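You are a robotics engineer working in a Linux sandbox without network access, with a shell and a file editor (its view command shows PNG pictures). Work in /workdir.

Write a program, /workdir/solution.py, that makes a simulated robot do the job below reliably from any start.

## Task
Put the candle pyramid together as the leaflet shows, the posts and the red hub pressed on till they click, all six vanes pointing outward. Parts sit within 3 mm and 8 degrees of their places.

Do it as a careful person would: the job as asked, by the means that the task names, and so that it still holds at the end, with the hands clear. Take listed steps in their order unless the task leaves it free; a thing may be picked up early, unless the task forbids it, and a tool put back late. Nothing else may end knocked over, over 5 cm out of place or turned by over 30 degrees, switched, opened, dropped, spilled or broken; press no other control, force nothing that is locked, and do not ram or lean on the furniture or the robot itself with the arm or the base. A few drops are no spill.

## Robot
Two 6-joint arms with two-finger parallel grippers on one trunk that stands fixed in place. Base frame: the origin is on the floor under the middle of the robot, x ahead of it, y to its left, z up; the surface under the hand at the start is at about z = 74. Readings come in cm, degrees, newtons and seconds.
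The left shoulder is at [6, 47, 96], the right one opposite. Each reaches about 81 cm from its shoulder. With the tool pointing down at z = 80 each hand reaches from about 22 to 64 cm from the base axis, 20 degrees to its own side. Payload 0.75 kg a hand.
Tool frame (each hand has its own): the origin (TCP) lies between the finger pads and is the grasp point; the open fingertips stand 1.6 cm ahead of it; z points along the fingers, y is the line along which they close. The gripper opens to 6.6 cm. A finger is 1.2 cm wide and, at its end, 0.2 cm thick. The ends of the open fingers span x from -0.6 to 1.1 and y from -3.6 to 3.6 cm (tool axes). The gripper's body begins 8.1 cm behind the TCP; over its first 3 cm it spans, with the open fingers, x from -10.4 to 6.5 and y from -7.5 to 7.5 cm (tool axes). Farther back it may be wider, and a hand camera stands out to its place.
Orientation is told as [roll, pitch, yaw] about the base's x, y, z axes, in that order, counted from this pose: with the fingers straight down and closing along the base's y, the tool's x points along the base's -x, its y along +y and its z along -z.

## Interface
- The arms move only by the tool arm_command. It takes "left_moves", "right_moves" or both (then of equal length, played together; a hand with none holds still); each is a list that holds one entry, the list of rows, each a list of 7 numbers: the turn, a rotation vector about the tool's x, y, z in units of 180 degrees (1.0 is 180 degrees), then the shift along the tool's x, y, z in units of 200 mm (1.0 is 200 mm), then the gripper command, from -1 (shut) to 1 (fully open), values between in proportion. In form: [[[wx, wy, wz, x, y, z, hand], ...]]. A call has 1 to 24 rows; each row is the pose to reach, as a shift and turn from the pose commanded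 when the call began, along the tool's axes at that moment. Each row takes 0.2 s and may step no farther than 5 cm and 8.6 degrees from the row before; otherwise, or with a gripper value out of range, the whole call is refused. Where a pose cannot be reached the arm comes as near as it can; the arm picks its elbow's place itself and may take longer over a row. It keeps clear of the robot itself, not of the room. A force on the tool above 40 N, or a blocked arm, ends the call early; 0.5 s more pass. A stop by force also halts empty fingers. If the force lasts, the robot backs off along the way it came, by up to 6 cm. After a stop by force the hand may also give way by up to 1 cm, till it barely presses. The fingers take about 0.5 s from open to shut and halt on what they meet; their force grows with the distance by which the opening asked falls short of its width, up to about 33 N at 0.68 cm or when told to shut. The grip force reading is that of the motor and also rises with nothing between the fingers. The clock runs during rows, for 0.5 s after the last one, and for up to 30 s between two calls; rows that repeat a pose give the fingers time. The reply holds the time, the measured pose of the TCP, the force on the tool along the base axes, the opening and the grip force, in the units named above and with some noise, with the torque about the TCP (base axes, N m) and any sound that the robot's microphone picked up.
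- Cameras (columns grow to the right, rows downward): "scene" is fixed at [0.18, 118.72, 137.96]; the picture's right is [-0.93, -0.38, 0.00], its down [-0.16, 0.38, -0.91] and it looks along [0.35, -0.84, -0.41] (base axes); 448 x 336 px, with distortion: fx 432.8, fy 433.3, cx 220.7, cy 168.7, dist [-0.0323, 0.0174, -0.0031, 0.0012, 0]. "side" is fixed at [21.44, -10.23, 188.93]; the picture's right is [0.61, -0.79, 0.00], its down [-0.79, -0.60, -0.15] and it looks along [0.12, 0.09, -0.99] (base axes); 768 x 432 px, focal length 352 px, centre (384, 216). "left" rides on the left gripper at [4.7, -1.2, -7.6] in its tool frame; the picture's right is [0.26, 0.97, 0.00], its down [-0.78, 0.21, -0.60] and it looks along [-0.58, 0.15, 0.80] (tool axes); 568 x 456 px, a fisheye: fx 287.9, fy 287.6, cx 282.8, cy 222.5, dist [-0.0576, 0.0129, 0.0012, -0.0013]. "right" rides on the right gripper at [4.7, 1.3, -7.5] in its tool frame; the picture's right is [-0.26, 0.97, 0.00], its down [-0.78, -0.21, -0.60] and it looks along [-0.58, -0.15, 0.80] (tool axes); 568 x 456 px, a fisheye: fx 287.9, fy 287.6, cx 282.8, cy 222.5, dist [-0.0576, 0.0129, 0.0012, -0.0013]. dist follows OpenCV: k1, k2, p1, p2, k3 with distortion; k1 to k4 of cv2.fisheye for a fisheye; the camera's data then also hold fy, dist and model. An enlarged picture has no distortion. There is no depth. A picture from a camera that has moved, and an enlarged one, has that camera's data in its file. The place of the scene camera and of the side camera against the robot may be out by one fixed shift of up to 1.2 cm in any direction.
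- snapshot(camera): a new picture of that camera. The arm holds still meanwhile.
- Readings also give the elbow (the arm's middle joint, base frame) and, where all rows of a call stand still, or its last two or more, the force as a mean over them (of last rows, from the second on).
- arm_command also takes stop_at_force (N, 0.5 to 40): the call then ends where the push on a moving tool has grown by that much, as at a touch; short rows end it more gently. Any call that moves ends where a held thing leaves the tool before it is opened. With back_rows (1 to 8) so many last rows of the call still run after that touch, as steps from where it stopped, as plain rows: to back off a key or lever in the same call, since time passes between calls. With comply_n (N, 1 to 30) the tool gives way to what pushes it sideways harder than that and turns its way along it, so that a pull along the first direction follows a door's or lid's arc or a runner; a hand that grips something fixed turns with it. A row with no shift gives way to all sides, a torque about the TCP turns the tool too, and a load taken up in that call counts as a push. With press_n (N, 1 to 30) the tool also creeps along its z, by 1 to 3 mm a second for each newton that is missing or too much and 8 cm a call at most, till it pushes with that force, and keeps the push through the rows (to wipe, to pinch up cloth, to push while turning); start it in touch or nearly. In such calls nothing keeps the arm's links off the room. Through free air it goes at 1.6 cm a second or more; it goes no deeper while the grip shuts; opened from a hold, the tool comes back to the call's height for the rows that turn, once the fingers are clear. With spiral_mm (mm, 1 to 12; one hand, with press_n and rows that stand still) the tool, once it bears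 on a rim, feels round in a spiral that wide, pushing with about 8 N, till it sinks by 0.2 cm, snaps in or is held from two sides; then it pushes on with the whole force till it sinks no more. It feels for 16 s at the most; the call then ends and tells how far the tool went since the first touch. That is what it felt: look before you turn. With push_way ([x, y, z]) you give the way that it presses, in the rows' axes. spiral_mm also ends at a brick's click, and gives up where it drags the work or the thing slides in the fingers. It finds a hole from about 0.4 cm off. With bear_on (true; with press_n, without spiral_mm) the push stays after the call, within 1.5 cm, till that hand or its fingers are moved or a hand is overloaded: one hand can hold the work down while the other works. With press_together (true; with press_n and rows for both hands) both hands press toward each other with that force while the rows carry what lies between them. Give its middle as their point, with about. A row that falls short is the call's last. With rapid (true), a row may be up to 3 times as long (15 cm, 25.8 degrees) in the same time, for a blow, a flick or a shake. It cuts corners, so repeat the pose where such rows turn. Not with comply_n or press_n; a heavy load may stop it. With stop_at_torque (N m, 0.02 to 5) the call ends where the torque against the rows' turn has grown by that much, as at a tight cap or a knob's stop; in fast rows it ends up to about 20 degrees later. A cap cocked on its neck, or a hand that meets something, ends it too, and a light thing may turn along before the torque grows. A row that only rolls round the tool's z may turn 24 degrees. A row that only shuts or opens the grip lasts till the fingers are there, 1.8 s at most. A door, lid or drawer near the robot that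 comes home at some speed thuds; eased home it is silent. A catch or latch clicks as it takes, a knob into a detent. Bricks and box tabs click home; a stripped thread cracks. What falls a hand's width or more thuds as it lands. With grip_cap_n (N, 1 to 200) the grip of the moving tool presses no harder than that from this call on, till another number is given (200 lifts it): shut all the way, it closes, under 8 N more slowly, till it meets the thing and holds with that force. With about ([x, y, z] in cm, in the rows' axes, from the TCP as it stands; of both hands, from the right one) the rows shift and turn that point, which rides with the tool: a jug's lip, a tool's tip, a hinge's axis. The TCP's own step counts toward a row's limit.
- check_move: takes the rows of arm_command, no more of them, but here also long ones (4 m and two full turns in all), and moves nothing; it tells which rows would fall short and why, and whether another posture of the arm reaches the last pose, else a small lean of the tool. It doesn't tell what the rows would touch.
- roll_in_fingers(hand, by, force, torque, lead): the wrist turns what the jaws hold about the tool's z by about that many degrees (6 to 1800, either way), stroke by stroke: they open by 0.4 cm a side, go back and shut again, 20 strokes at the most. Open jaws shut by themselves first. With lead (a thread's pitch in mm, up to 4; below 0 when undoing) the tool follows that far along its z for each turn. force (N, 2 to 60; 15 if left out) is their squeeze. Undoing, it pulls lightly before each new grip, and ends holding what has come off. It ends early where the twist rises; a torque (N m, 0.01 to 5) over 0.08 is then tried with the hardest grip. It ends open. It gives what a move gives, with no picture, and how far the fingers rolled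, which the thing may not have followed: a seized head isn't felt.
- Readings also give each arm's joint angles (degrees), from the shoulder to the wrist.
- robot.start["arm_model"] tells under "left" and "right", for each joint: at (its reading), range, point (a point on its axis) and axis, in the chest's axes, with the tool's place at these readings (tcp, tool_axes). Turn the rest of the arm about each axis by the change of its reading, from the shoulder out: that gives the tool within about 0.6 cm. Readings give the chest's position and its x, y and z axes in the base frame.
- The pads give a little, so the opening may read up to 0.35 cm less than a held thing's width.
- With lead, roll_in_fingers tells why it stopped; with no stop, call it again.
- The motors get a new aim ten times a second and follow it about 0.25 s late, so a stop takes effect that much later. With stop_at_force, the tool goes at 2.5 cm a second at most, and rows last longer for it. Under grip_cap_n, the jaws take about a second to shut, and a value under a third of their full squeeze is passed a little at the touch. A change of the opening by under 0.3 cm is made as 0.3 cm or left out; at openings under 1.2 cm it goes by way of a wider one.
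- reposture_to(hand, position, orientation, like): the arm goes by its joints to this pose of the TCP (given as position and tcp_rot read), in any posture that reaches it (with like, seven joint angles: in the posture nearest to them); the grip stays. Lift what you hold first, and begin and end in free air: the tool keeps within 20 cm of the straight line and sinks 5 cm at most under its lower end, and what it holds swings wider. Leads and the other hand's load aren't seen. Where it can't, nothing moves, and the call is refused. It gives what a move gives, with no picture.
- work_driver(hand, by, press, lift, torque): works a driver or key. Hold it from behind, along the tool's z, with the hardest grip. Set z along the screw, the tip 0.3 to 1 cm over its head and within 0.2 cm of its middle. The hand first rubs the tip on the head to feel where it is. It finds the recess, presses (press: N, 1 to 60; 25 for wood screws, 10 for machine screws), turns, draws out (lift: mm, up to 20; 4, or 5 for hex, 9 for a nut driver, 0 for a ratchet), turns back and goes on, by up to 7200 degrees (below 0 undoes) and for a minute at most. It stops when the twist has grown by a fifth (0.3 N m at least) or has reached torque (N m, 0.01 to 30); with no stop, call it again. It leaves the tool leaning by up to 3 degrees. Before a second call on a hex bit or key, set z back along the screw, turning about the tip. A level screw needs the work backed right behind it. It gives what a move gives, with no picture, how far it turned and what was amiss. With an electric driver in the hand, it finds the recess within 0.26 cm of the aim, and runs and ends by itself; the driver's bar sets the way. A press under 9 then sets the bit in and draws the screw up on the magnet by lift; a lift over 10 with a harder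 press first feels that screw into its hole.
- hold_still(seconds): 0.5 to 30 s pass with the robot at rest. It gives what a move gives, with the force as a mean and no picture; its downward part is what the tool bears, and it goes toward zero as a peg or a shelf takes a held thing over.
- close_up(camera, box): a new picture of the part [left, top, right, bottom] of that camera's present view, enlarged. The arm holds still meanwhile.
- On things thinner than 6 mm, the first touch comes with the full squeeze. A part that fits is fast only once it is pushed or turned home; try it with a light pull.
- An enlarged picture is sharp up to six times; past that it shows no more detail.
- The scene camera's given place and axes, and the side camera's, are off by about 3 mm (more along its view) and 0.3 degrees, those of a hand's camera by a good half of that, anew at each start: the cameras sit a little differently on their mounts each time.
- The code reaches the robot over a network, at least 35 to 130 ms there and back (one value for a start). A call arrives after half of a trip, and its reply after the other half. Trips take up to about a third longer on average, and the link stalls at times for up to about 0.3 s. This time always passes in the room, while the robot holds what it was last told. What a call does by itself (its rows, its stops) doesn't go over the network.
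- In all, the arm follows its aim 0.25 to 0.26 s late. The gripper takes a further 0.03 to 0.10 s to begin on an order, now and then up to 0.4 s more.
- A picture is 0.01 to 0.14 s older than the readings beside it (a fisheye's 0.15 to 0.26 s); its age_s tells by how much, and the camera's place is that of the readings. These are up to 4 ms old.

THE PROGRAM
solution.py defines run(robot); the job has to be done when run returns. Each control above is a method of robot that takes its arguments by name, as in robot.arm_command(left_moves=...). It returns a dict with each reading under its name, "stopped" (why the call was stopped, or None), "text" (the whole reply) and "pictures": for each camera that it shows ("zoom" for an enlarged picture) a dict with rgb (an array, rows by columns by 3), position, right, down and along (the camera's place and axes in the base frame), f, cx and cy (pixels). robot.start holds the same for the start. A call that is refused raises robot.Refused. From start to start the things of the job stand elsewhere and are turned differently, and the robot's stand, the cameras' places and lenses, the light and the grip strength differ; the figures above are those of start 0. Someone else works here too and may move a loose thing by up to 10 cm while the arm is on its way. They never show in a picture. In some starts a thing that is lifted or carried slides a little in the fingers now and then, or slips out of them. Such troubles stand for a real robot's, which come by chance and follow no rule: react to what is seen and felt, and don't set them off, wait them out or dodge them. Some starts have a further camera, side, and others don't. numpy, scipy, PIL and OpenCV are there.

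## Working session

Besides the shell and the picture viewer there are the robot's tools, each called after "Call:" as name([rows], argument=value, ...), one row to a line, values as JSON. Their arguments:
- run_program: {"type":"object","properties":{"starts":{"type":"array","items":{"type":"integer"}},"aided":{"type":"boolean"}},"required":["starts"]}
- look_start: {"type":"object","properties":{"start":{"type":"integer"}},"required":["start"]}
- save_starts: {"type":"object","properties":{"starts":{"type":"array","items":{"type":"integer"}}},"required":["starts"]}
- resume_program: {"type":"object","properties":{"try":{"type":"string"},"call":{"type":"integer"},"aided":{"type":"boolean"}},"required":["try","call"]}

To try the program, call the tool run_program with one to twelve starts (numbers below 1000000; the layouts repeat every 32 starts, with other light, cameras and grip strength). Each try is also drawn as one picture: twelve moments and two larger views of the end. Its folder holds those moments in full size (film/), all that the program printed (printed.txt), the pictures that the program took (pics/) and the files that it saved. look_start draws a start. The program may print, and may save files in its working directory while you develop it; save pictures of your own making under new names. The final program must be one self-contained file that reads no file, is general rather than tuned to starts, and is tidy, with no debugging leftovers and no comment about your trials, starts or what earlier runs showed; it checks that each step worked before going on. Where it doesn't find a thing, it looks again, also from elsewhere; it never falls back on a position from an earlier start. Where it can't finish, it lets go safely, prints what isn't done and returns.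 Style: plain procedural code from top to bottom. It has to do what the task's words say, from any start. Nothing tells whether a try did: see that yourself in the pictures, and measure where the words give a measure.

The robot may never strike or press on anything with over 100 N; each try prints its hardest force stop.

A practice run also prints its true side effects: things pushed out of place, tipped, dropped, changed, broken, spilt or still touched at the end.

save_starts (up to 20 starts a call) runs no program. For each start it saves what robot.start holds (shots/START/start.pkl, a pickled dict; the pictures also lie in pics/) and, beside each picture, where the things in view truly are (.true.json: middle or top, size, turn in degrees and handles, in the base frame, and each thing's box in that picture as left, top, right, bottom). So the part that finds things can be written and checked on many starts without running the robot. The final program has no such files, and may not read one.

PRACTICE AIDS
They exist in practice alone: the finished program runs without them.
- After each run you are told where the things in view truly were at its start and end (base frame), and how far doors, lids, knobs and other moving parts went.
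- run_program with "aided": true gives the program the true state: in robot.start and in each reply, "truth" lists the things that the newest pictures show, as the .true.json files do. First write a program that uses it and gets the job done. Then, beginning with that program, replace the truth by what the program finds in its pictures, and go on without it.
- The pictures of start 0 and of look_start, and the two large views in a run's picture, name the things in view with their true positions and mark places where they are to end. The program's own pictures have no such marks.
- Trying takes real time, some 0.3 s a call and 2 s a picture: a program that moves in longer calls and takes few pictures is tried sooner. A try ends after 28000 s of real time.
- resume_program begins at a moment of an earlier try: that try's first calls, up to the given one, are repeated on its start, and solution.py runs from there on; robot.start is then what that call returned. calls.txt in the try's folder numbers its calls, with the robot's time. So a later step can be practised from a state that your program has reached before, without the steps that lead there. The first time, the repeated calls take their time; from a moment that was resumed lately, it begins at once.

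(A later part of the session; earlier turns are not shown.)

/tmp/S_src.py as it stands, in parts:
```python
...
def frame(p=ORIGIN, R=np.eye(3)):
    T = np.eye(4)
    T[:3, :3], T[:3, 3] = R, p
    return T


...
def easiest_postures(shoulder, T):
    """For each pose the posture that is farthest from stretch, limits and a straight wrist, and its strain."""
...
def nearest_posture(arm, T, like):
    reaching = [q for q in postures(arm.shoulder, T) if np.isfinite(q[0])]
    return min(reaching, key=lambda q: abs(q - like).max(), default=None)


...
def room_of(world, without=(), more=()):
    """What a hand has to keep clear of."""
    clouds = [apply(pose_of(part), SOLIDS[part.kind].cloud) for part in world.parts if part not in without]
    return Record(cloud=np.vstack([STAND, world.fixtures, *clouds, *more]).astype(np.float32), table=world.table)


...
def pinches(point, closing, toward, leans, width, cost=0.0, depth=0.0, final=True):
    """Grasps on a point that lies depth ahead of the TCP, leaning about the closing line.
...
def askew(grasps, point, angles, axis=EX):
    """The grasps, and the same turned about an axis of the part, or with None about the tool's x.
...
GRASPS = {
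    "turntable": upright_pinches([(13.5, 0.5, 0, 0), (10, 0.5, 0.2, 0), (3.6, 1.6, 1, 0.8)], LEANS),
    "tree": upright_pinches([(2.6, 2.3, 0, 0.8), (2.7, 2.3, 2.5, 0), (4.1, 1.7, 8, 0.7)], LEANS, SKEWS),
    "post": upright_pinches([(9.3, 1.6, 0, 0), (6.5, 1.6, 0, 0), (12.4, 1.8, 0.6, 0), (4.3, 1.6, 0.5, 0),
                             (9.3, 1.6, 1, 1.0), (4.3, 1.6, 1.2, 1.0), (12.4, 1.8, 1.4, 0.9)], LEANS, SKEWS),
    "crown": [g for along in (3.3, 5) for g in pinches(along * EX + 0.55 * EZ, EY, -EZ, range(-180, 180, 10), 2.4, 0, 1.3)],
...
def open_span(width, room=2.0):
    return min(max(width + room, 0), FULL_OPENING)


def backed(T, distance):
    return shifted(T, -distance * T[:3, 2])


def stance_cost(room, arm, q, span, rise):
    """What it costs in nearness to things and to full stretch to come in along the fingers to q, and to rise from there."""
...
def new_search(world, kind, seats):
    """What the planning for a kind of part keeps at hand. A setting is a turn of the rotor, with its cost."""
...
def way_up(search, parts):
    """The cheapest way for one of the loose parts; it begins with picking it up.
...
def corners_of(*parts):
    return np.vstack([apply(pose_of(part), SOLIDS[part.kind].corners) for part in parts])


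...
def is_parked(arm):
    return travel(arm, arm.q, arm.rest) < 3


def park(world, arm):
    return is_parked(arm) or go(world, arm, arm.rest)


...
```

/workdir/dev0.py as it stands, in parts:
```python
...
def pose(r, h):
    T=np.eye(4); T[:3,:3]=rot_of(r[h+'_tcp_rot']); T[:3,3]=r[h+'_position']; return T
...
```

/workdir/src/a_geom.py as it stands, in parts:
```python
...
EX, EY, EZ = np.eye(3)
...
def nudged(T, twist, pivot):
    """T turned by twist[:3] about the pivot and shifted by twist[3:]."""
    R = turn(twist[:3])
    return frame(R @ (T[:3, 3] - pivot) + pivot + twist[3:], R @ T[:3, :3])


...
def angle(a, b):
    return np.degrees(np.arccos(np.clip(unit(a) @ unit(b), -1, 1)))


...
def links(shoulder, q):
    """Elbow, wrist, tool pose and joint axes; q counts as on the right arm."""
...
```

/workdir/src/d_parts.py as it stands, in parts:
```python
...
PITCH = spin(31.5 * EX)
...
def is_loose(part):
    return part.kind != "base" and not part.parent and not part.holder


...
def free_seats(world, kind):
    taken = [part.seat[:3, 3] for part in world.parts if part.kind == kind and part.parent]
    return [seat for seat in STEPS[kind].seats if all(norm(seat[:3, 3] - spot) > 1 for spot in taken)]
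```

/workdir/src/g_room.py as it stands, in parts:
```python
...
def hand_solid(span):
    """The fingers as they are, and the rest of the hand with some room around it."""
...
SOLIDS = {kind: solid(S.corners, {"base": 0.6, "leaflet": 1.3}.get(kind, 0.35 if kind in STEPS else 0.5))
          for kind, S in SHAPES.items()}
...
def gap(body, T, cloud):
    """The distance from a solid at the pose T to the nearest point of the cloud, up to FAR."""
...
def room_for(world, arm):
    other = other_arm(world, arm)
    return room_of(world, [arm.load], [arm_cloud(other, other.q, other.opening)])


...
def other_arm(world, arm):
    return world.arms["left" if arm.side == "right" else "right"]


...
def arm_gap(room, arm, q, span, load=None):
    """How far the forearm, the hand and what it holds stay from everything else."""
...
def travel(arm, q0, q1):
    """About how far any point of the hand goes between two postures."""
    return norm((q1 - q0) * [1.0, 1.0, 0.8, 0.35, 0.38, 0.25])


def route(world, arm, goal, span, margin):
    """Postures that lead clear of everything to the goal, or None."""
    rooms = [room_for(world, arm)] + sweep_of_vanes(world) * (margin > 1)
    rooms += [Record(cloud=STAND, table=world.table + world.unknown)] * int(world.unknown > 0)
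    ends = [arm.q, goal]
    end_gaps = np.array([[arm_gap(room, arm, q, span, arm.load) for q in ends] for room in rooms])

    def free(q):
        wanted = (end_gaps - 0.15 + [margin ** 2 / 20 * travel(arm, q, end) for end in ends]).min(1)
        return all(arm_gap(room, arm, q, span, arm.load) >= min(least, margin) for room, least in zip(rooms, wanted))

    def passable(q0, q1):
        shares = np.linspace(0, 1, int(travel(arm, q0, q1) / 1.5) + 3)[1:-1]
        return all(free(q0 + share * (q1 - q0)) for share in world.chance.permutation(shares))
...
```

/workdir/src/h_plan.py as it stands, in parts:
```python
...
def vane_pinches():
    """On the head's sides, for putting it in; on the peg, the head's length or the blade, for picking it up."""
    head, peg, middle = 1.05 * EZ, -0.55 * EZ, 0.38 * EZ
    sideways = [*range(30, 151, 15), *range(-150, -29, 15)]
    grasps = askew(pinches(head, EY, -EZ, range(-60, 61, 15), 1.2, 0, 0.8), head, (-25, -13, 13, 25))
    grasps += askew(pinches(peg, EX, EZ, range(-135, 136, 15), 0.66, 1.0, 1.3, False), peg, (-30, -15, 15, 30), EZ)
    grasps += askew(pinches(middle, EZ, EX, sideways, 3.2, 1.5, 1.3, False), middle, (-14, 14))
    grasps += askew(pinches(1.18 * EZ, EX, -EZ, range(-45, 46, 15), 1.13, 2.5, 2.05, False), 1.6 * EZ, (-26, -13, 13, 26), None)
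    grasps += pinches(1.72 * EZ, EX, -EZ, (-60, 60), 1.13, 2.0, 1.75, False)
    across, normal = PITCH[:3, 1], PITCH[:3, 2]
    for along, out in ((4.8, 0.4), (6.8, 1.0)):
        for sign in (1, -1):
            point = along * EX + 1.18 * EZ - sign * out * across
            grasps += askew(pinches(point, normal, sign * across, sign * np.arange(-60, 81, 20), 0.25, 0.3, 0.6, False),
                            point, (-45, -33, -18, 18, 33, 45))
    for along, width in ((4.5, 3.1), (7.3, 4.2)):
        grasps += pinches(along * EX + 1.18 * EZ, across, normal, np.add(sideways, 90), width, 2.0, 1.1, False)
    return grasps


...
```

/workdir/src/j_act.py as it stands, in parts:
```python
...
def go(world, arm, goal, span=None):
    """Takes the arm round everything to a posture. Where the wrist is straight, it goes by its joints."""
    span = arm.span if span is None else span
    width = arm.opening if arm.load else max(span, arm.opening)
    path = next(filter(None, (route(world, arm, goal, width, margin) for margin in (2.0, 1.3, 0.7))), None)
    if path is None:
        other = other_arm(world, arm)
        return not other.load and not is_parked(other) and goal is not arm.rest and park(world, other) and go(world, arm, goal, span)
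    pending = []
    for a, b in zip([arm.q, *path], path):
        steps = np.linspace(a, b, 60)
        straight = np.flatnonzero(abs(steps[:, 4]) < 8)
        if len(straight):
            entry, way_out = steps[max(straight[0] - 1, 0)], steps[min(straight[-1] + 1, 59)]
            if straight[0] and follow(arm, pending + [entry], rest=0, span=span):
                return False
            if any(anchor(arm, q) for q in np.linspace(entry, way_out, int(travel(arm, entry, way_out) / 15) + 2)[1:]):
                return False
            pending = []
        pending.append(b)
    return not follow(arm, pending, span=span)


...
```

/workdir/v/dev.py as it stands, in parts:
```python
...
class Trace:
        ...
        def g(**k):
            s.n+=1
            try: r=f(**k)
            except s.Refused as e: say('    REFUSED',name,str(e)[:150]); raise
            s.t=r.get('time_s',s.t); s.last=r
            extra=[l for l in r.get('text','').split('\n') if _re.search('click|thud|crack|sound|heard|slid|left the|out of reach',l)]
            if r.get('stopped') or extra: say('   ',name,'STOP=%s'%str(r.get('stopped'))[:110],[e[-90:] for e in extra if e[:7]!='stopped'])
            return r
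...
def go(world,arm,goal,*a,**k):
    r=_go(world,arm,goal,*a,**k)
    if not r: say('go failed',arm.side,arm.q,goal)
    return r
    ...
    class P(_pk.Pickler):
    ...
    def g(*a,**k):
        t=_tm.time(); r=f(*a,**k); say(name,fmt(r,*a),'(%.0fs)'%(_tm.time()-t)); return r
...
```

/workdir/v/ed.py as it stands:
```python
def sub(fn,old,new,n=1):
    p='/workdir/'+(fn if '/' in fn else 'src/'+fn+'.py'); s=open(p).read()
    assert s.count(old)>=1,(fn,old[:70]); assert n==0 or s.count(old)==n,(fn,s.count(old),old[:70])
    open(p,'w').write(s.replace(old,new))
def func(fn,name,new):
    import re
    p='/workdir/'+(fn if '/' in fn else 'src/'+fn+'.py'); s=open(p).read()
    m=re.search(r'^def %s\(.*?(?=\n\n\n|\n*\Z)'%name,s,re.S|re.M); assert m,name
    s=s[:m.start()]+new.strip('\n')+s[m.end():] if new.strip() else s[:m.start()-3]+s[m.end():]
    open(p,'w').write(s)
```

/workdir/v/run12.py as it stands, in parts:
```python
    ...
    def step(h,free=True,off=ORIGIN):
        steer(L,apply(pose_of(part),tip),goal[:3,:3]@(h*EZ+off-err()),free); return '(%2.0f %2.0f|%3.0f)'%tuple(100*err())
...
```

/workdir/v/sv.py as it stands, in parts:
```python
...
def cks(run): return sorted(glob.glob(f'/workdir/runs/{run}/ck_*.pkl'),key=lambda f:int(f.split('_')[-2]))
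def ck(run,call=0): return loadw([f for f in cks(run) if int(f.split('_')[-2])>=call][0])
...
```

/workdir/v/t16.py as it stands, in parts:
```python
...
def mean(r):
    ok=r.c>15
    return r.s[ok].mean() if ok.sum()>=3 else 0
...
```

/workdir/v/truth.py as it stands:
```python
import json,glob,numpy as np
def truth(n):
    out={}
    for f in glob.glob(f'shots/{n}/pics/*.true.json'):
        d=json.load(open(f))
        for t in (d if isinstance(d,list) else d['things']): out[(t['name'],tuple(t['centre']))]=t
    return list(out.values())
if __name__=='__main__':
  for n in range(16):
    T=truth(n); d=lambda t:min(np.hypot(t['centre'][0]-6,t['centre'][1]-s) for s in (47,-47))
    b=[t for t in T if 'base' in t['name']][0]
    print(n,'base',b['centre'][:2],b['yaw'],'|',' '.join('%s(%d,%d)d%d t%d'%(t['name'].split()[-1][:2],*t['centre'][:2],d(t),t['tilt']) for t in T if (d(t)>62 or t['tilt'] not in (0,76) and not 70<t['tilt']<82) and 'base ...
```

```bash
cd /workdir && cat /tmp/o1.txt; sed -n 52,68p src/d_parts.py; grep -n "def nudged" -A5 src/a_geom.py; grep -n "route(" src/*.py v/dev.py; cat > /tmp/e.py <<'EOF'
from ed import *
sub('g_room','''def route(world, arm, goal, span, margin):
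    """Postures that lead clear of everything to the goal, or None."""''','''def route(world, arm, ends, span, margin):
    """Postures that lead clear of everything from one end to the other, or None."""''')
sub('g_room','''    ends = [arm.q, goal]
''','')
s=open('/workdir/src/g_room.py').read()
s+='''

def way_out(world, arm, q, span):
    """Short steps from a posture to one with room, each the roomiest and highest of many."""
    room, path = room_for(world, arm), [q]
    while len(path) < 30 and arm_gap(room, arm, path[-1], span, arm.load) < 2.2:
        T = links(arm.shoulder, path[-1])[2]
        poses = [nudged(T, twist, T[:3, 3]) for twist in world.chance.normal(0, (2, 2, 2, 0.5, 0.5, 0.5), (40, 6))]
        steps = [(nearest_posture(arm, pose, path[-1]), pose[2, 3]) for pose in poses]
        steps = [(q, z) for q, z in steps if q is not None and travel(arm, q, path[-1]) < 3] + [(path[-1], T[2, 3])]
        path.append(max(steps, key=lambda step: arm_gap(room, arm, step[0], span, arm.load) + 0.3 * step[1])[0])
    return path


def narrow_route(world, arm, goal, span):
    """A route that winds out of a tight spot or into one, or None."""
    leaving, coming = (way_out(world, arm, q, span) for q in (arm.q, goal))
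    middle = route(world, arm, [leaving[-1], coming[-1]], span, 1.3)
    return middle and leaving[1:] + middle + coming[-2::-1]
'''
open('/workdir/src/g_room.py','w').write(s)
sub('j_act','''    width = arm.opening if arm.load else max(span, arm.opening)
    path = next(filter(None, (route(world, arm, goal, width, margin) for margin in (2.0, 1.3, 0.7))), None)
    if path is None:
        other = other_arm(world, arm)
        return not other.load and not is_parked(other) and goal is not arm.rest and park(world, other) and go(world, arm, goal, span)
''','''    width, other = arm.opening if arm.load else max(span, arm.opening), other_arm(world, arm)
    path = next(filter(None, (route(world, arm, [arm.q, goal], width, margin) for margin in (2.0, 1.3, 0.7))), None)
    if not path and not other.load and not is_parked(other) and goal is not arm.rest and park(world, other):
        return go(world, arm, goal, span)
    path = path or narrow_route(world, arm, goal, width)
    if not path:
        return False
''')
sub('h_plan','''    across, normal = PITCH[:3, 1], PITCH[:3, 2]
''','''    grasps += askew(pinches(0.25 * EZ, EX, EZ, (-70, -65, -60, 60, 65, 70), 1.13, 4.0, 1.6, False), 0.25 * EZ,
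                    (-19, -12, 12, 19), None)
    across, normal = PITCH[:3, 1], PITCH[:3, 2]
''')
EOF
./py /tmp/e.py; cat > /tmp/t2.py <<'EOF'
from sv import *
import time
W=ck('056_start95',264); arm=W.arms['left']
goal=np.array([-45.16,46.47,82.85,72.17,-30.,-54.73]); room=room_for(W,arm)
for k in range(4):
    t=time.time(); P=narrow_route(W,arm,goal,arm.opening); print(P and len(P),'%.1fs'%(time.time()-t),P and np.array([arm_gap(room,arm,q,arm.opening,arm.load) for q in P]).round(1),P and links(arm.shoulder,P[len(P)//2])[2][:3,3])
print(len(GRASPS['vane']),[(g.shut[:3,2].round(2).tolist(),round(float(gap(hand_solid(1.2),g.shut,SOLIDS['vane'].cloud)),2)) for g in GRASPS['vane'] if g.cost>=4 and g.plain is g and g.width==1.13])
for run,call in (('056_start156',804),('053_start124',562),('042_start92',740),('040_start28',740)):
    W=ck(run,call); p=max([p for p in W.parts if p.kind=='vane' and is_loose(p)],key=lambda p:p.pose[0,3]); W.spoiled={}; print(run,p.pose[:3,3])
    for k in range(3):
        t=time.time(); s=new_search(W,'vane',free_seats(W,'vane')); w=way_up(s,[p])
        if w.cost==np.inf: print('none'); break
        print('  %.1f'%w.cost,w.act,w.by,w.arm.side,round(angle(w.stance.pose[:3,2],-EZ)),round(w.grasp.width,2),w.grasp.plain.width,w.grasp.pose[:3,3],w.grasp.pose[:3,2],'st %.1f'%w.stance.cost,w.stance.q.round(),'%.0fs'%(time.time()-t))
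        W.spoiled[w.key]=W.spoiled.get(w.key,0)+5
EOF
./py /tmp/t2.py; cat /tmp/o1.txt
```

```text
4 (0, 20, 36, 54, 107) [('0.53', array([52.57, 10.9 , 77.07]), 41)] 0s
4 (0, 20, 107) [] 1s
16 (0, 20, 36, 54, 107) [('0.64', array([52.56, 10.91, 77.07]), 41)] 1s
16 (0, 20, 107) [('0.57', array([51.26, 10.71, 78.58]), 139)] 7s
36 (0, 20, 36, 54, 107) [('0.53', array([52.57, 10.92, 77.07]), 41)] 1s
36 (0, 20, 107) [('0.61', array([52.57, 10.92, 77.08]), 42)] 7s
turntable [] 11s
tree [] 3s
post [] 11s
crown [] 11s
hub [] 9s
vane [] 14s
candle [] 5s
def hub_shape():
    return joined(turned([(0, 0), (4.18, 0), (4.3, 0.12), (4.3, 1.28), (4.18, HUB_TOP), (0, HUB_TOP)], "red", (3,)),
                  around(square_hole(0.71, HUB_TOP), 3.2, 6),
                  turned([(1.09, HUB_TOP), (1.09, 2.98), (0.35, 3.55), (0.65, 3.95), (0.08, 4.52), (0, 4.52)], "brass"))


def head_shape():
    """A vane without its blade."""
    return joined(slab(oblong(0.66, 0.66), -1.2, 0, "wood", 0.05), slab(oblong(1.13, 1.13), 0, 1.96, "wood", 0.12))


def vane_shape():
    half = [(1.2, 0.69), (7.64, 2.12), (8.16, 1.9), (8.38, 1.39)]
    blade = slab([(x, -y) for x, y in half] + half[::-1], -0.1, 0.1, "wood")
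    stem = placed(turned([(0.32, 0.57), (0.32, 1.83), (0, 1.83)], "wood"), spin(90 * EY))
    return joined(head_shape(), placed(joined(blade, stem), frame(1.18 * EZ) @ PITCH))

63:def nudged(T, twist, pivot):
64-    """T turned by twist[:3] about the pivot and shifted by twist[3:]."""
65-    R = turn(twist[:3])
66-    return frame(R @ (T[:3, 3] - pivot) + pivot + twist[3:], R @ T[:3, :3])
67-
68-
src/g_room.py:122:def route(world, arm, goal, span, margin):
src/j_act.py:14:    path = next(filter(None, (route(world, arm, goal, width, margin) for margin in (2.0, 1.3, 0.7))), None)
21 2.1s [0.3 0.2 0.3 0.4 0.3 0.3 0.4 0.3 0.3 0.3 0.3 0.2 0.3 1.  1.2 1.8 2.5 2.5 2.5 1.9 1.2] [26.71 21.35 89.05]
None 2.2s None None
24 3.5s [0.4 0.3 0.4 0.3 0.3 0.4 0.3 0.2 0.3 0.2 0.3 0.6 0.6 0.9 1.4 1.8 1.9 2.4 2.5 2.5 2.5 1.9 1.4 1.2] [28.51 21.23 91.88]
20 2.4s [0.3 0.4 0.3 0.4 0.4 0.2 0.2 0.2 0.4 0.4 0.3 0.5 0.9 1.6 2.5 2.5 2.5 2.5 2.  1.2] [26.03 21.5  90.13]
839 [([0.0, -0.87, 0.5], 0.04), ([0.0, -0.87, 0.5], 0.04), ([0.0, -0.91, 0.42], 0.03), ([0.0, -0.91, 0.42], 0.03), ([0.0, -0.94, 0.34], 0.03), ([0.0, -0.94, 0.34], 0.03)]
056_start156 [ 76.03 -27.73  74.49]
  23.2 pick 0 right 48 0.97 1.13 [-0.33 -1.41 -0.45] [0.21 0.85 0.49] st 6.9 [ 15.  66.  49.   8.  17. -26.] 1s
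  23.3 pick 0 right 50 1.17 1.13 [-0.52 -1.36 -0.42] [0.33 0.82 0.47] st 6.8 [ 17.  66.  52. -26.  14.   9.] 0s
  24.2 pick 0 right 46 1.17 1.13 [-0.52 -1.41 -0.3 ] [0.33 0.86 0.4 ] st 7.7 [ 18.  68.  45. -21.  23.   2.] 0s
053_start124 [ 76.02 -27.89  74.63]
none
4 (0, 20, 36, 54, 107) [('0.53', array([52.57, 10.9 , 77.07]), 41)] 0s
4 (0, 20, 107) [] 1s
16 (0, 20, 36, 54, 107) [('0.64', array([52.56, 10.91, 77.07]), 41)] 1s
16 (0, 20, 107) [('0.57', array([51.26, 10.71, 78.58]), 139)] 7s
36 (0, 20, 36, 54, 107) [('0.53', array([52.57, 10.92, 77.07]), 41)] 1s
36 (0, 20, 107) [('0.61', array([52.57, 10.92, 77.08]), 42)] 7s
turntable [] 11s
tree [] 3s
post [] 11s
crown [] 11s
hub [] 9s
vane [] 14s
candle [] 5s
Traceback (most recent call last):
  File "/tmp/t2.py", line 9, in <module>
    W=ck(run,call); p=max([p for p in W.parts if p.kind=='vane' and is_loose(p)],key=lambda p:p.pose[0,3]); W.spoiled={}; print(run,p.pose[:3,3])
  File "/workdir/v/sv.py", line 29, in ck
    def ck(run,call=0): return loadw([f for f in cks(run) if int(f.split('_')[-2])>=call][0])
                                     ~~~~~~~~~~~~~~~~~~~~~~~~~~~~~~~~~~~~~~~~~~~~~~~~~~~~^^^
IndexError: list index out of range
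```

```bash
cd /workdir && cat > /tmp/t2.py <<'EOF'
from sv import *
import collections
runs=[os.path.basename(d) for d in sorted(glob.glob('/workdir/runs/0[45]*_start*')) if int(d.split('start')[1])%32==28 and cks(os.path.basename(d))]
G=[]
for z,w,depth in ((-0.35,0.66,1.4),(0.1,1.13,1.6),(0.25,1.13,1.6),(0.35,1.13,1.7)):
    pt=z*EZ
    for lean in (-75,-70,-65,-60,-55,-50):
      for a in (-15,-8,0,8,15):
        for b in (-26,-19,-12,0,12,19,26):
            g=pinches(pt,EX,EZ,[lean],w,1.0,depth,False)
            if a: g=askew(g,pt,[a],EZ)[2:]
            if b: g=askew(g,pt,[b],None)[2:]
            for k,x in enumerate(g):
                if all(gap(hand_solid(round(open_span(x.width,1.2),1)),backed(x.pose,back),SOLIDS['vane'].cloud)>0.1 for back in (0,1.5,3)): x.tag=(z,lean,a,b,k); G.append(x)
print(len(G)); tally=collections.defaultdict(dict); seen=set()
for run in runs:
    W=ck(run,0); p=max([p for p in W.parts if p.kind=='vane' and is_loose(p)],key=lambda p:p.pose[0,3]); arm=W.arms['right']
    key=tuple(p.pose[:3,3].round(2))
    if key in seen or p.pose[0,3]<74: continue
    seen.add(key)
    room=room_of(W,[p]); room.table=min(room.table,corners_of(p)[:,2].min())-0.05; n=0
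    for hi in (0,0.3,0.6):
        T=frame(hi*EZ)@p.pose@np.array([g.pose for g in G]); q,s=easiest_postures(arm.shoulder,T)
        for k in np.flatnonzero(np.isfinite(s)):
            c=s[k]+stance_cost(room,arm,q[k],open_span(G[k].width-(0.9 if hi<.5 else .5)),3)
            if c<np.inf: n+=1; tally[G[k].tag+(hi,)][run]=c
    print(run,p.pose[:3,3],p.pose[:3,2],'%.2f %.2f'%(W.table,room.table),n)
for t,v in sorted(tally.items(),key=lambda kv:(-len(kv[1]),np.mean(list(kv[1].values()))))[:30]: print(t,len(v),np.round(list(v.values()),1))
EOF
./py /tmp/t2.py
```

```text
869
040_start28 [ 76.02 -27.69  74.65] [0.75 0.6  0.27] 73.94 73.89 0
042_start92 [ 76.06 -27.7   74.54] [0.75 0.6  0.26] 73.94 73.81 0
053_start124 [ 76.02 -27.89  74.63] [0.76 0.6  0.26] 73.96 73.91 0
054_start1020 [ 76.04 -27.69  74.47] [0.75 0.6  0.28] 73.90 73.74 0
054_start1052 [ 75.99 -27.73  74.6 ] [0.76 0.6  0.27] 73.98 73.85 2
054_start1084 [ 76.04 -27.8   74.61] [0.76 0.6  0.26] 73.99 73.88 0
054_start1116 [ 76.23 -27.81  74.49] [0.76 0.6  0.23] 73.89 73.73 0
055_start1020 [ 76.01 -27.66  74.45] [0.75 0.6  0.28] 73.87 73.72 0
055_start1052 [ 76.07 -27.74  74.59] [0.76 0.6  0.27] 74.01 73.88 1
055_start1084 [ 76.11 -27.82  74.54] [0.76 0.6  0.25] 73.94 73.77 0
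056_start156 [ 76.03 -27.73  74.49] [0.75 0.6  0.27] 73.90 73.72 0
(-0.35, -55, 0, 0, 1, 0.3) 2 [9.2 9.5]
(-0.35, -60, 0, 0, 0, 0.3) 1 [11.2]
```

```bash
cd /workdir && ls src && wc -l src/*.py && cat /tmp/t2.py && grep -n "def climb" -A40 src/i2_find.py
```

```text
__pycache__
a2_paint.py
a_geom.py
b_shape.py
c_fit.py
d_parts.py
e_move.py
f_calib.py
g_room.py
h2_ways.py
h_plan.py
i2_find.py
i_see.py
j_act.py
k_do.py
l_place.py
n_survey.py
o_mend.py
p_job.py
    35 src/a2_paint.py
   153 src/a_geom.py
   148 src/b_shape.py
   161 src/c_fit.py
   135 src/d_parts.py
   281 src/e_move.py
    45 src/f_calib.py
   180 src/g_room.py
   184 src/h2_ways.py
   132 src/h_plan.py
   190 src/i2_find.py
   115 src/i_see.py
    85 src/j_act.py
   141 src/k_do.py
   258 src/l_place.py
   156 src/n_survey.py
   134 src/o_mend.py
   154 src/p_job.py
  2687 total
from sv import *
import collections
runs=[os.path.basename(d) for d in sorted(glob.glob('/workdir/runs/0[45]*_start*')) if int(d.split('start')[1])%32==28 and cks(os.path.basename(d))]
G=[]
for z,w,depth in ((-0.35,0.66,1.4),(0.1,1.13,1.6),(0.25,1.13,1.6),(0.35,1.13,1.7)):
    pt=z*EZ
    for lean in (-75,-70,-65,-60,-55,-50):
      for a in (-15,-8,0,8,15):
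        for b in (-26,-19,-12,0,12,19,26):
            g=pinches(pt,EX,EZ,[lean],w,1.0,depth,False)
            if a: g=askew(g,pt,[a],EZ)[2:]
            if b: g=askew(g,pt,[b],None)[2:]
            for k,x in enumerate(g):
                if all(gap(hand_solid(round(open_span(x.width,1.2),1)),backed(x.pose,back),SOLIDS['vane'].cloud)>0.1 for back in (0,1.5,3)): x.tag=(z,lean,a,b,k); G.append(x)
print(len(G)); tally=collections.defaultdict(dict); seen=set()
for run in runs:
    W=ck(run,0); p=max([p for p in W.parts if p.kind=='vane' and is_loose(p)],key=lambda p:p.pose[0,3]); arm=W.arms['right']
    key=tuple(p.pose[:3,3].round(2))
    if key in seen or p.pose[0,3]<74: continue
    seen.add(key)
    room=room_of(W,[p]); room.table=min(room.table,corners_of(p)[:,2].min())-0.05; n=0
    for hi in (0,0.3,0.6):
        T=frame(hi*EZ)@p.pose@np.array([g.pose for g in G]); q,s=easiest_postures(arm.shoulder,T)
        for k in np.flatnonzero(np.isfinite(s)):
            c=s[k]+stance_cost(room,arm,q[k],open_span(G[k].width-(0.9 if hi<.5 else .5)),3)
            if c<np.inf: n+=1; tally[G[k].tag+(hi,)][run]=c
    print(run,p.pose[:3,3],p.pose[:3,2],'%.2f %.2f'%(W.table,room.table),n)
for t,v in sorted(tally.items(),key=lambda kv:(-len(kv[1]),np.mean(list(kv[1].values()))))[:30]: print(t,len(v),np.round(list(v.values()),1))
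155:def climb(world, views, kind, best, known):
156-    """A poor fit, bettered by fresh starts round it: a part that leans on something lies in no usual way."""
157-    for twists in world.chance.normal(0, (12, 12, 12, 0.5, 0.5, 0.5), (5, 6, 6)):
158-        starts = [nudged(best.pose, twist, apply(best.pose, best.pivot)) for twist in twists]
159-        best = max(best, best_fit(world, views, kind, starts, known), key=lambda g: g.score)
160-    return best
161-
162-
163-def find(world, views, field, kind, count):
164-    """Fits of up to so many parts of a kind that are not among the known ones."""
165-    known, least = [part for part in world.parts if not part.lost], LEAST_SCORE[kind]
166-    poses, middle = proposals(world, field, kind), MIDDLES[kind]
167-    marks = np.array([middle, middle + 3 * EZ] + [middle + 3 * EX] * (kind not in ROUND))
168-    found, poor, tries = [], [], 2 * count + 6
169-    while len(poses) and tries and sum(g.score > least + 0.05 for g in found) < count:
170-        places = marks @ poses[:, :3, :3].transpose(0, 2, 1) + poses[:, None, :3, 3]
171-        near, starts = norm((places[:, 0] - places[0, 0])[:, :2], axis=1) < 2, []
172-        for k in [0, *np.flatnonzero(near & (poses[:, 2, 2] > 0.995))[:1], *np.flatnonzero(near)]:
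173-            if len(starts) < 4 and all(norm(places[k] - places[j], axis=1).max() > 1.6 for j in starts):
174-                starts.append(k)
175-        starts, poses = poses[starts], poses[~near]
176-        if not overlaps(kind, starts[0], known):
177-            best, tries = best_fit(world, views, kind, starts, known), tries - 1
178-            if best.views > 2 and not overlaps(kind, best.pose, known):
179-                (found if best.score > least else poor).append(best)
180-                known += [new_part(kind, best.pose)] * int(best.score > least)
181-    for best in sorted(poor, key=lambda g: -g.score)[:2] if kind in STEPS and len(views) > 10 else []:
182-        best = climb(world, views, kind, best, known) if len(found) < count else best
183-        if best.score > least + 0.05 and best.views > 2 and not overlaps(kind, best.pose, known):
184-            found.append(best)
185-            known.append(new_part(kind, best.pose))
186-    return sorted(found, key=lambda g: -g.score)[:count]
187-
188-
189-def new_part(kind, pose):
190-    return Record(kind=kind, pose=pose, parent=None, seat=np.eye(4), holder=None, lost=False, pressed=0, failures=0)
```

```bash
cd /workdir && cat src/i2_find.py && grep -n "def vane_pinches" -B30 -A30 src/h_plan.py
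```

```text
# ------------------------------------------------------ finding parts on the table

CELL, LAYER = 0.3, 0.45
FIELD_CORNER, FIELD_SIZE = np.array([12.0, -72.0]), (20, 280, 450)
FIELD_PAINTS = range(7)


def leaning(*tilts):
    return [turn(tilt * EY) for tilt in tilts]


# How many to look for, the main paint, the ways in which it may lie, its turns about the vertical,
# and how far above the table it may rest.
LYING = {
    "leaflet": (1, "white", leaning(0), range(-30, 31, 3), [0]),
    "wide rack": (5, "rack", leaning(0), range(0, 180, 5), [0]),
    "long rack": (2, "rack", leaning(0), range(0, 180, 5), [0]),
    "turntable": (1, "white", leaning(0, 20, 36, 54, 107), range(0, 360, 15), [0.2, 2.4]),
    "tree": (3, "green", leaning(0, 80, 102), range(0, 360, 20), [0, 1.2, 2.4]),
    "post": (3, "wood", leaning(0, 10, 80, 90), range(0, 360, 8), [0.2, 2.4]),
    "crown": (1, "brown", leaning(0) + [turn(tilt * EY) @ turn(a * EZ) for tilt in (12, 165) for a in (0, 60)],
              range(0, 360, 10), [0, 2.4]),
    "hub": (1, "red", leaning(0, 20, 143, 180), range(0, 360, 30), [0, 2.4]),
    "vane": (6, "wood", [R @ turn(roll * EX) for R in leaning(-13, 0, 13) for roll in range(-180, 180, 26)],
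             range(0, 360, 12), [0, 0.9, 2.4]),
    "vane head": (1, "wood", leaning(90), range(0, 360, 12), [0]),
    "candle": (3, "red", leaning(0, 75, 90, 105), range(0, 360, 15), [0, 2.4]),
}
RACKS = ("wide rack", "long rack")
LEAST_SCORE = {"leaflet": 0.42, "wide rack": 0.35, "long rack": 0.35, "turntable": 0.42, "tree": 0.42, "post": 0.38,
               "crown": 0.55, "hub": 0.5, "vane": 0.54, "vane head": 0.5, "candle": 0.61}


def mask_fingers(view):
    for corners in finger_corners(view.opening):
        cv2.fillConvexPoly(view.blind, cv2.convexHull(project(view, apply(view.tool, corners)).astype(np.int32)), 1)


def paint_field(views, floor):
    """For each cell of the room over a floor, and each paint, how well the views agree that it has that paint."""
    sums = np.zeros(FIELD_SIZE + (8,), np.float32)
    for view in views:
        seen = 1 - cv2.resize(view.blind, None, fx=0.5, fy=0.5, interpolation=cv2.INTER_AREA).astype(np.float32)
        maps = np.stack([image * seen for image in paint_maps(view, FIELD_PAINTS)] + [seen], -1)
        to_pixels = np.array([[view.f, 0, view.centre[0] - 0.5], [0, view.f, view.centre[1] - 0.5], [0, 0, 2]]) @ view.pose[:3, :3].T
        cells = np.stack(np.meshgrid(*map(np.arange, FIELD_SIZE[1:]), indexing="ij"), -1) * CELL + FIELD_CORNER
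        local = np.dstack([cells, np.full(FIELD_SIZE[1:], floor)]) - view.pose[:3, 3]
        weight = (np.clip((75 - norm(local, axis=2)) / 30, 0, 1) * (local @ view.pose[:3, 2] > 10)).astype(np.float32)
        for k, layer in enumerate(sums):
            H = to_pixels @ np.column_stack([CELL * EY, CELL * EX, np.r_[FIELD_CORNER, floor + k * LAYER] - view.pose[:3, 3]])
            layer += weight[..., None] * cv2.warpPerspective(maps, H, FIELD_SIZE[:0:-1], flags=cv2.INTER_LINEAR | cv2.WARP_INVERSE_MAP)
    sums /= sums[..., 7:] + 0.3
    return np.moveaxis(sums, -1, 0)


def probes(kind, R, lift):
    """Points in and beside a part that rests in an attitude, with their paints and weights, and the part's pose."""
    T = frame(-R @ MIDDLES[kind], R)
    T = shifted(T, (lift - apply(T, SOLIDS[kind].corners)[:, 2].min()) * EZ)
    S, eye = placed(SHAPES[kind], T), 500 * EZ
    edges = S.edges[S.edges[:, 13] < 2]
    inner = np.vstack([np.c_[edges[:, :3] - 0.17 * (edges[:, 6:9] + edges[:, 9:12]), edges[:, 12]], S.flanks[:, [0, 1, 2, 8]]])
    rows = outline(S, eye)
    outer = np.c_[rows[:, :3] + 0.6 * unit(rows[:, 6:9] * [1, 1, 0]), rows[:, 9]][rows[:, 10] == 0]
    outer = outer[~hidden(outer[:, :3] - 30 * EZ, eye, S.pieces)]
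    groups = []
    for points, count, weight in ((inner, 40, 1), (outer, 24, -0.6)):
        points = points[(points[:, 2] < (FIELD_SIZE[0] - 1) * LAYER) & (points[:, 3] < len(FIELD_PAINTS))]
        points = points[np.unique((points[:, :3] / 0.4).round(), axis=0, return_index=True)[1]]
        if len(points):
            chosen = np.random.default_rng(0).permutation(np.linspace(0, len(points) - 1, count).astype(int))
            groups.append(np.c_[points[chosen], np.full(count, weight / count)])
    return np.vstack(groups), T


def mat_of(field):
    """The corners of the mat."""
    bare = cv2.morphologyEx((field[PAINTS.index("mat"), 0] > 0.5).astype(np.uint8), cv2.MORPH_OPEN, np.ones((9, 9)))
    cells = np.argwhere(bare)
    return FIELD_CORNER + CELL * np.array([cells.min(0), cells.max(0)])


def stands(T):
    return T[2, 2] > 0.995


def proposals(world, field, kind):
    """Poses in which a part would fill cells of its paint and have none beside it, the best first."""
    _, paint, attitudes, yaws, lifts = LYING[kind]
    likely = cv2.dilate(field[PAINTS.index(paint)].max(0), np.ones((3, 3)))
    for part in world.parts:
        if is_loose(part) and not part.lost and LYING[part.kind][1] == paint:
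            for corners in SOLIDS[part.kind].bodies:
                cells = (apply(part.pose, corners)[:, :2] - FIELD_CORNER) / CELL
                cv2.fillConvexPoly(likely, cv2.convexHull(cells[:, ::-1].round().astype(np.int32)), 0)
    seeds = np.argwhere(likely[::2, ::2] > 0.55) * 2
    places = FIELD_CORNER + CELL * seeds
    seeds = seeds[(places > world.mat[0] - 3).all(1) & (places < world.mat[1] + [20, 3]).all(1)]
    if kind == "vane head":
        seeds = seeds[abs(FIELD_CORNER[1] + CELL * seeds[:, 1:] - world.mat[:, 1]).min(1) < 2.5]
    strides, flat, found = np.array(field.strides) // field.itemsize, field.ravel("K"), []
    for R in attitudes:
        for lift in lifts:
            points, T = probes(kind, R, lift)
            usual = stands(R) and lift == lifts[0]
            for yaw in yaws[:1] if kind in ROUND and stands(R) else yaws:
                cells = (apply(spin(yaw * EZ), points[:, :3]) / [CELL, CELL, LAYER]).round().astype(int)
                offsets = np.c_[points[:, 3].astype(int), cells[:, [2, 0, 1]]] @ strides
                spots = seeds[flat.take(seeds @ strides[2:] + offsets[:8, None], mode="clip").mean(0) > 0.4]
                scores = points[:, 4] @ flat.take(spots @ strides[2:] + offsets[:, None], mode="clip")
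                for k in np.argsort(-scores)[:40 if usual else 12]:
                    found.append((scores[k] + 0.1 * usual, spots[k], yaw, T))
    found.sort(key=lambda entry: -entry[0])
    return np.array([frame([*(FIELD_CORNER + spot * CELL), world.table], turn(yaw * EZ)) @ T
                     for score, spot, yaw, T in found[:6000] if score > 0.25]).reshape(-1, 4, 4)


def overlaps(kind, T, parts):
    """Whether a part in this pose would reach deep into one of the parts."""
    cloud = apply(T, SOLIDS[kind].cloud).astype(np.float32)
    for part in parts:
        planes, local = SOLIDS[part.kind].planes, apply(inv(pose_of(part)), cloud[::3])
        if norm(local.mean(0)) < 35:
            depth = (planes[..., :3] @ local.T + planes[..., 3:]).max(1).min(0)
            if (depth < (0.4 if part.kind == kind else -0.2)).mean() > (0.03 if kind in RACKS and part.kind in RACKS else 0.35):
                return True
    return False


def best_fit(world, views, kind, starts, known):
    """The best fit of a part, from several starting poses, to the nearest views."""
    middle, spot = MIDDLES[kind], apply(starts[0], MIDDLES[kind])
    views = [view for view in views if kind == "leaflet" or in_sight(view, project(view, spot))]
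    views = sorted(views, key=lambda view: norm(view.pose[:3, 3] - spot))[:8]
    others = np.concatenate([np.zeros((0, SIDES + 4, 4))] + [SOLIDS[p.kind].planes @ inv(pose_of(p)) for p in known
                                                            if norm(pose_of(p)[:3, 3] - spot) < 16])
    slack = (10, 10, 10, 0.7, 0.7, 0.7) if kind in STEPS else (0.1, 0.1, 5, 1, 1, 0.05)

    def fitted(T):
        return fit(views, [guess(SHAPES[kind], T, slack, middle, others)], (12, 8, 5, 3, 2), most=250)

    fits = [fitted(T) for T in starts]
    best = max(fits, key=lambda g: g.score)
    if kind == "vane":
        fits.append(fitted(best.pose @ frame(2.36 * EZ) @ spin(180 * EX)))
    if kind in ("post", "candle", "crown") and best.pose[2, 2] ** 2 > 0.9:
        upright = probes(kind, np.eye(3), LYING[kind][4][0])[1]
        R = turn(bearing_of(best.pose[:3, 0]) * EZ)
        fits.append(fitted(frame([*apply(best.pose, middle)[:2], world.table], R) @ upright))
    return max(fits, key=lambda g: g.score + 0.03 * stands(g.pose))


def climb(world, views, kind, best, known):
    """A poor fit, bettered by fresh starts round it: a part that leans on something lies in no usual way."""
    for twists in world.chance.normal(0, (12, 12, 12, 0.5, 0.5, 0.5), (5, 6, 6)):
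        starts = [nudged(best.pose, twist, apply(best.pose, best.pivot)) for twist in twists]
        best = max(best, best_fit(world, views, kind, starts, known), key=lambda g: g.score)
    return best


def find(world, views, field, kind, count):
    """Fits of up to so many parts of a kind that are not among the known ones."""
    known, least = [part for part in world.parts if not part.lost], LEAST_SCORE[kind]
    poses, middle = proposals(world, field, kind), MIDDLES[kind]
    marks = np.array([middle, middle + 3 * EZ] + [middle + 3 * EX] * (kind not in ROUND))
    found, poor, tries = [], [], 2 * count + 6
    while len(poses) and tries and sum(g.score > least + 0.05 for g in found) < count:
        places = marks @ poses[:, :3, :3].transpose(0, 2, 1) + poses[:, None, :3, 3]
        near, starts = norm((places[:, 0] - places[0, 0])[:, :2], axis=1) < 2, []
        for k in [0, *np.flatnonzero(near & (poses[:, 2, 2] > 0.995))[:1], *np.flatnonzero(near)]:
            if len(starts) < 4 and all(norm(places[k] - places[j], axis=1).max() > 1.6 for j in starts):
                starts.append(k)
        starts, poses = poses[starts], poses[~near]
        if not overlaps(kind, starts[0], known):
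            best, tries = best_fit(world, views, kind, starts, known), tries - 1
            if best.views > 2 and not overlaps(kind, best.pose, known):
                (found if best.score > least else poor).append(best)
                known += [new_part(kind, best.pose)] * int(best.score > least)
    for best in sorted(poor, key=lambda g: -g.score)[:2] if kind in STEPS and len(views) > 10 else []:
        best = climb(world, views, kind, best, known) if len(found) < count else best
        if best.score > least + 0.05 and best.views > 2 and not overlaps(kind, best.pose, known):
            found.append(best)
            known.append(new_part(kind, best.pose))
    return sorted(found, key=lambda g: -g.score)[:count]


def new_part(kind, pose):
    return Record(kind=kind, pose=pose, parent=None, seat=np.eye(4), holder=None, lost=False, pressed=0, failures=0)
9-    grasps = []
10-    for lean in leans:
11-        z = turn(lean * np.asarray(closing)) @ toward
12-        for y in (closing, -closing):
13-            x = np.cross(y, z)
14-            T = frame(point - depth * z - 0.1 * x, np.stack([x, y, z], 1))
15-            grasps.append(Record(pose=T, shut=T, width=width, cost=cost + 0.8 * (x[2] > 0.2), final=final))
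16-            grasps[-1].plain = grasps[-1]
17-    return grasps
18-
19-
20-def askew(grasps, point, angles, axis=EX):
21-    """The grasps, and the same turned about an axis of the part, or with None about the tool's x.
22-
23-    The fingers set the part right as they shut."""
24-    return grasps + [Record(**{**vars(g), "cost": g.cost + 0.2 + (a / 35) ** 2, "width": g.width + abs(a) / 35,
25-                               "pose": nudged(g.pose, np.r_[a * (g.pose[:3, 0] if axis is None else axis), ORIGIN], point)})
26-                     for g in grasps for a in angles]
27-
28-
29-def upright_pinches(spots, leans, angles=()):
30-    """Grasps across a round part; from the side they may be askew by the angles, for when it lies."""
31-    grasps = []
32-    for height, width, cost, depth in spots:
33-        for lean in leans:
34-            plain = pinches(height * EZ, EY, -EZ, [lean], width, cost + height * np.sin(np.radians(lean)) ** 2 / 8, depth)
35-            grasps += askew(plain, height * EZ, angles if depth and 40 < lean < 140 else ())
36-    return grasps
37-
38-
39:def vane_pinches():
40-    """On the head's sides, for putting it in; on the peg, the head's length or the blade, for picking it up."""
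41-    head, peg, middle = 1.05 * EZ, -0.55 * EZ, 0.38 * EZ
42-    sideways = [*range(30, 151, 15), *range(-150, -29, 15)]
43-    grasps = askew(pinches(head, EY, -EZ, range(-60, 61, 15), 1.2, 0, 0.8), head, (-25, -13, 13, 25))
44-    grasps += askew(pinches(peg, EX, EZ, range(-135, 136, 15), 0.66, 1.0, 1.3, False), peg, (-30, -15, 15, 30), EZ)
45-    grasps += askew(pinches(middle, EZ, EX, sideways, 3.2, 1.5, 1.3, False), middle, (-14, 14))
46-    grasps += askew(pinches(1.18 * EZ, EX, -EZ, range(-45, 46, 15), 1.13, 2.5, 2.05, False), 1.6 * EZ, (-26, -13, 13, 26), None)
47-    grasps += pinches(1.72 * EZ, EX, -EZ, (-60, 60), 1.13, 2.0, 1.75, False)
48-    grasps += askew(pinches(0.25 * EZ, EX, EZ, (-70, -65, -60, 60, 65, 70), 1.13, 4.0, 1.6, False), 0.25 * EZ,
49-                    (-19, -12, 12, 19), None)
50-    across, normal = PITCH[:3, 1], PITCH[:3, 2]
51-    for along, out in ((4.8, 0.4), (6.8, 1.0)):
52-        for sign in (1, -1):
53-            point = along * EX + 1.18 * EZ - sign * out * across
54-            grasps += askew(pinches(point, normal, sign * across, sign * np.arange(-60, 81, 20), 0.25, 0.3, 0.6, False),
55-                            point, (-45, -33, -18, 18, 33, 45))
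56-    for along, width in ((4.5, 3.1), (7.3, 4.2)):
57-        grasps += pinches(along * EX + 1.18 * EZ, across, normal, np.add(sideways, 90), width, 2.0, 1.1, False)
58-    return grasps
59-
60-
61-LEANS, SKEWS = (0, 15, 25, 35, 45, 55, 65, 75, 85, 95, 110, 130, 150, 180), (-32, -17, 17, 32)
62-GRASPS = {
63-    "turntable": upright_pinches([(13.5, 0.5, 0, 0), (10, 0.5, 0.2, 0), (3.6, 1.6, 1, 0.8)], LEANS),
64-    "tree": upright_pinches([(2.6, 2.3, 0, 0.8), (2.7, 2.3, 2.5, 0), (4.1, 1.7, 8, 0.7)], LEANS, SKEWS),
65-    "post": upright_pinches([(9.3, 1.6, 0, 0), (6.5, 1.6, 0, 0), (12.4, 1.8, 0.6, 0), (4.3, 1.6, 0.5, 0),
66-                             (9.3, 1.6, 1, 1.0), (4.3, 1.6, 1.2, 1.0), (12.4, 1.8, 1.4, 0.9)], LEANS, SKEWS),
67-    "crown": [g for along in (3.3, 5) for g in pinches(along * EX + 0.55 * EZ, EY, -EZ, range(-180, 180, 10), 2.4, 0, 1.3)],
68-    "hub": upright_pinches([(2.35, 2.2, 0, 0.9)], LEANS[:7])
69-    + askew(pinches(3.3 * EY + 0.7 * EZ, EZ, -EY, (-40, 0, 40), 1.4, 1, 0.6, False), 3.3 * EY + 0.7 * EZ, (-20, 20)),
```

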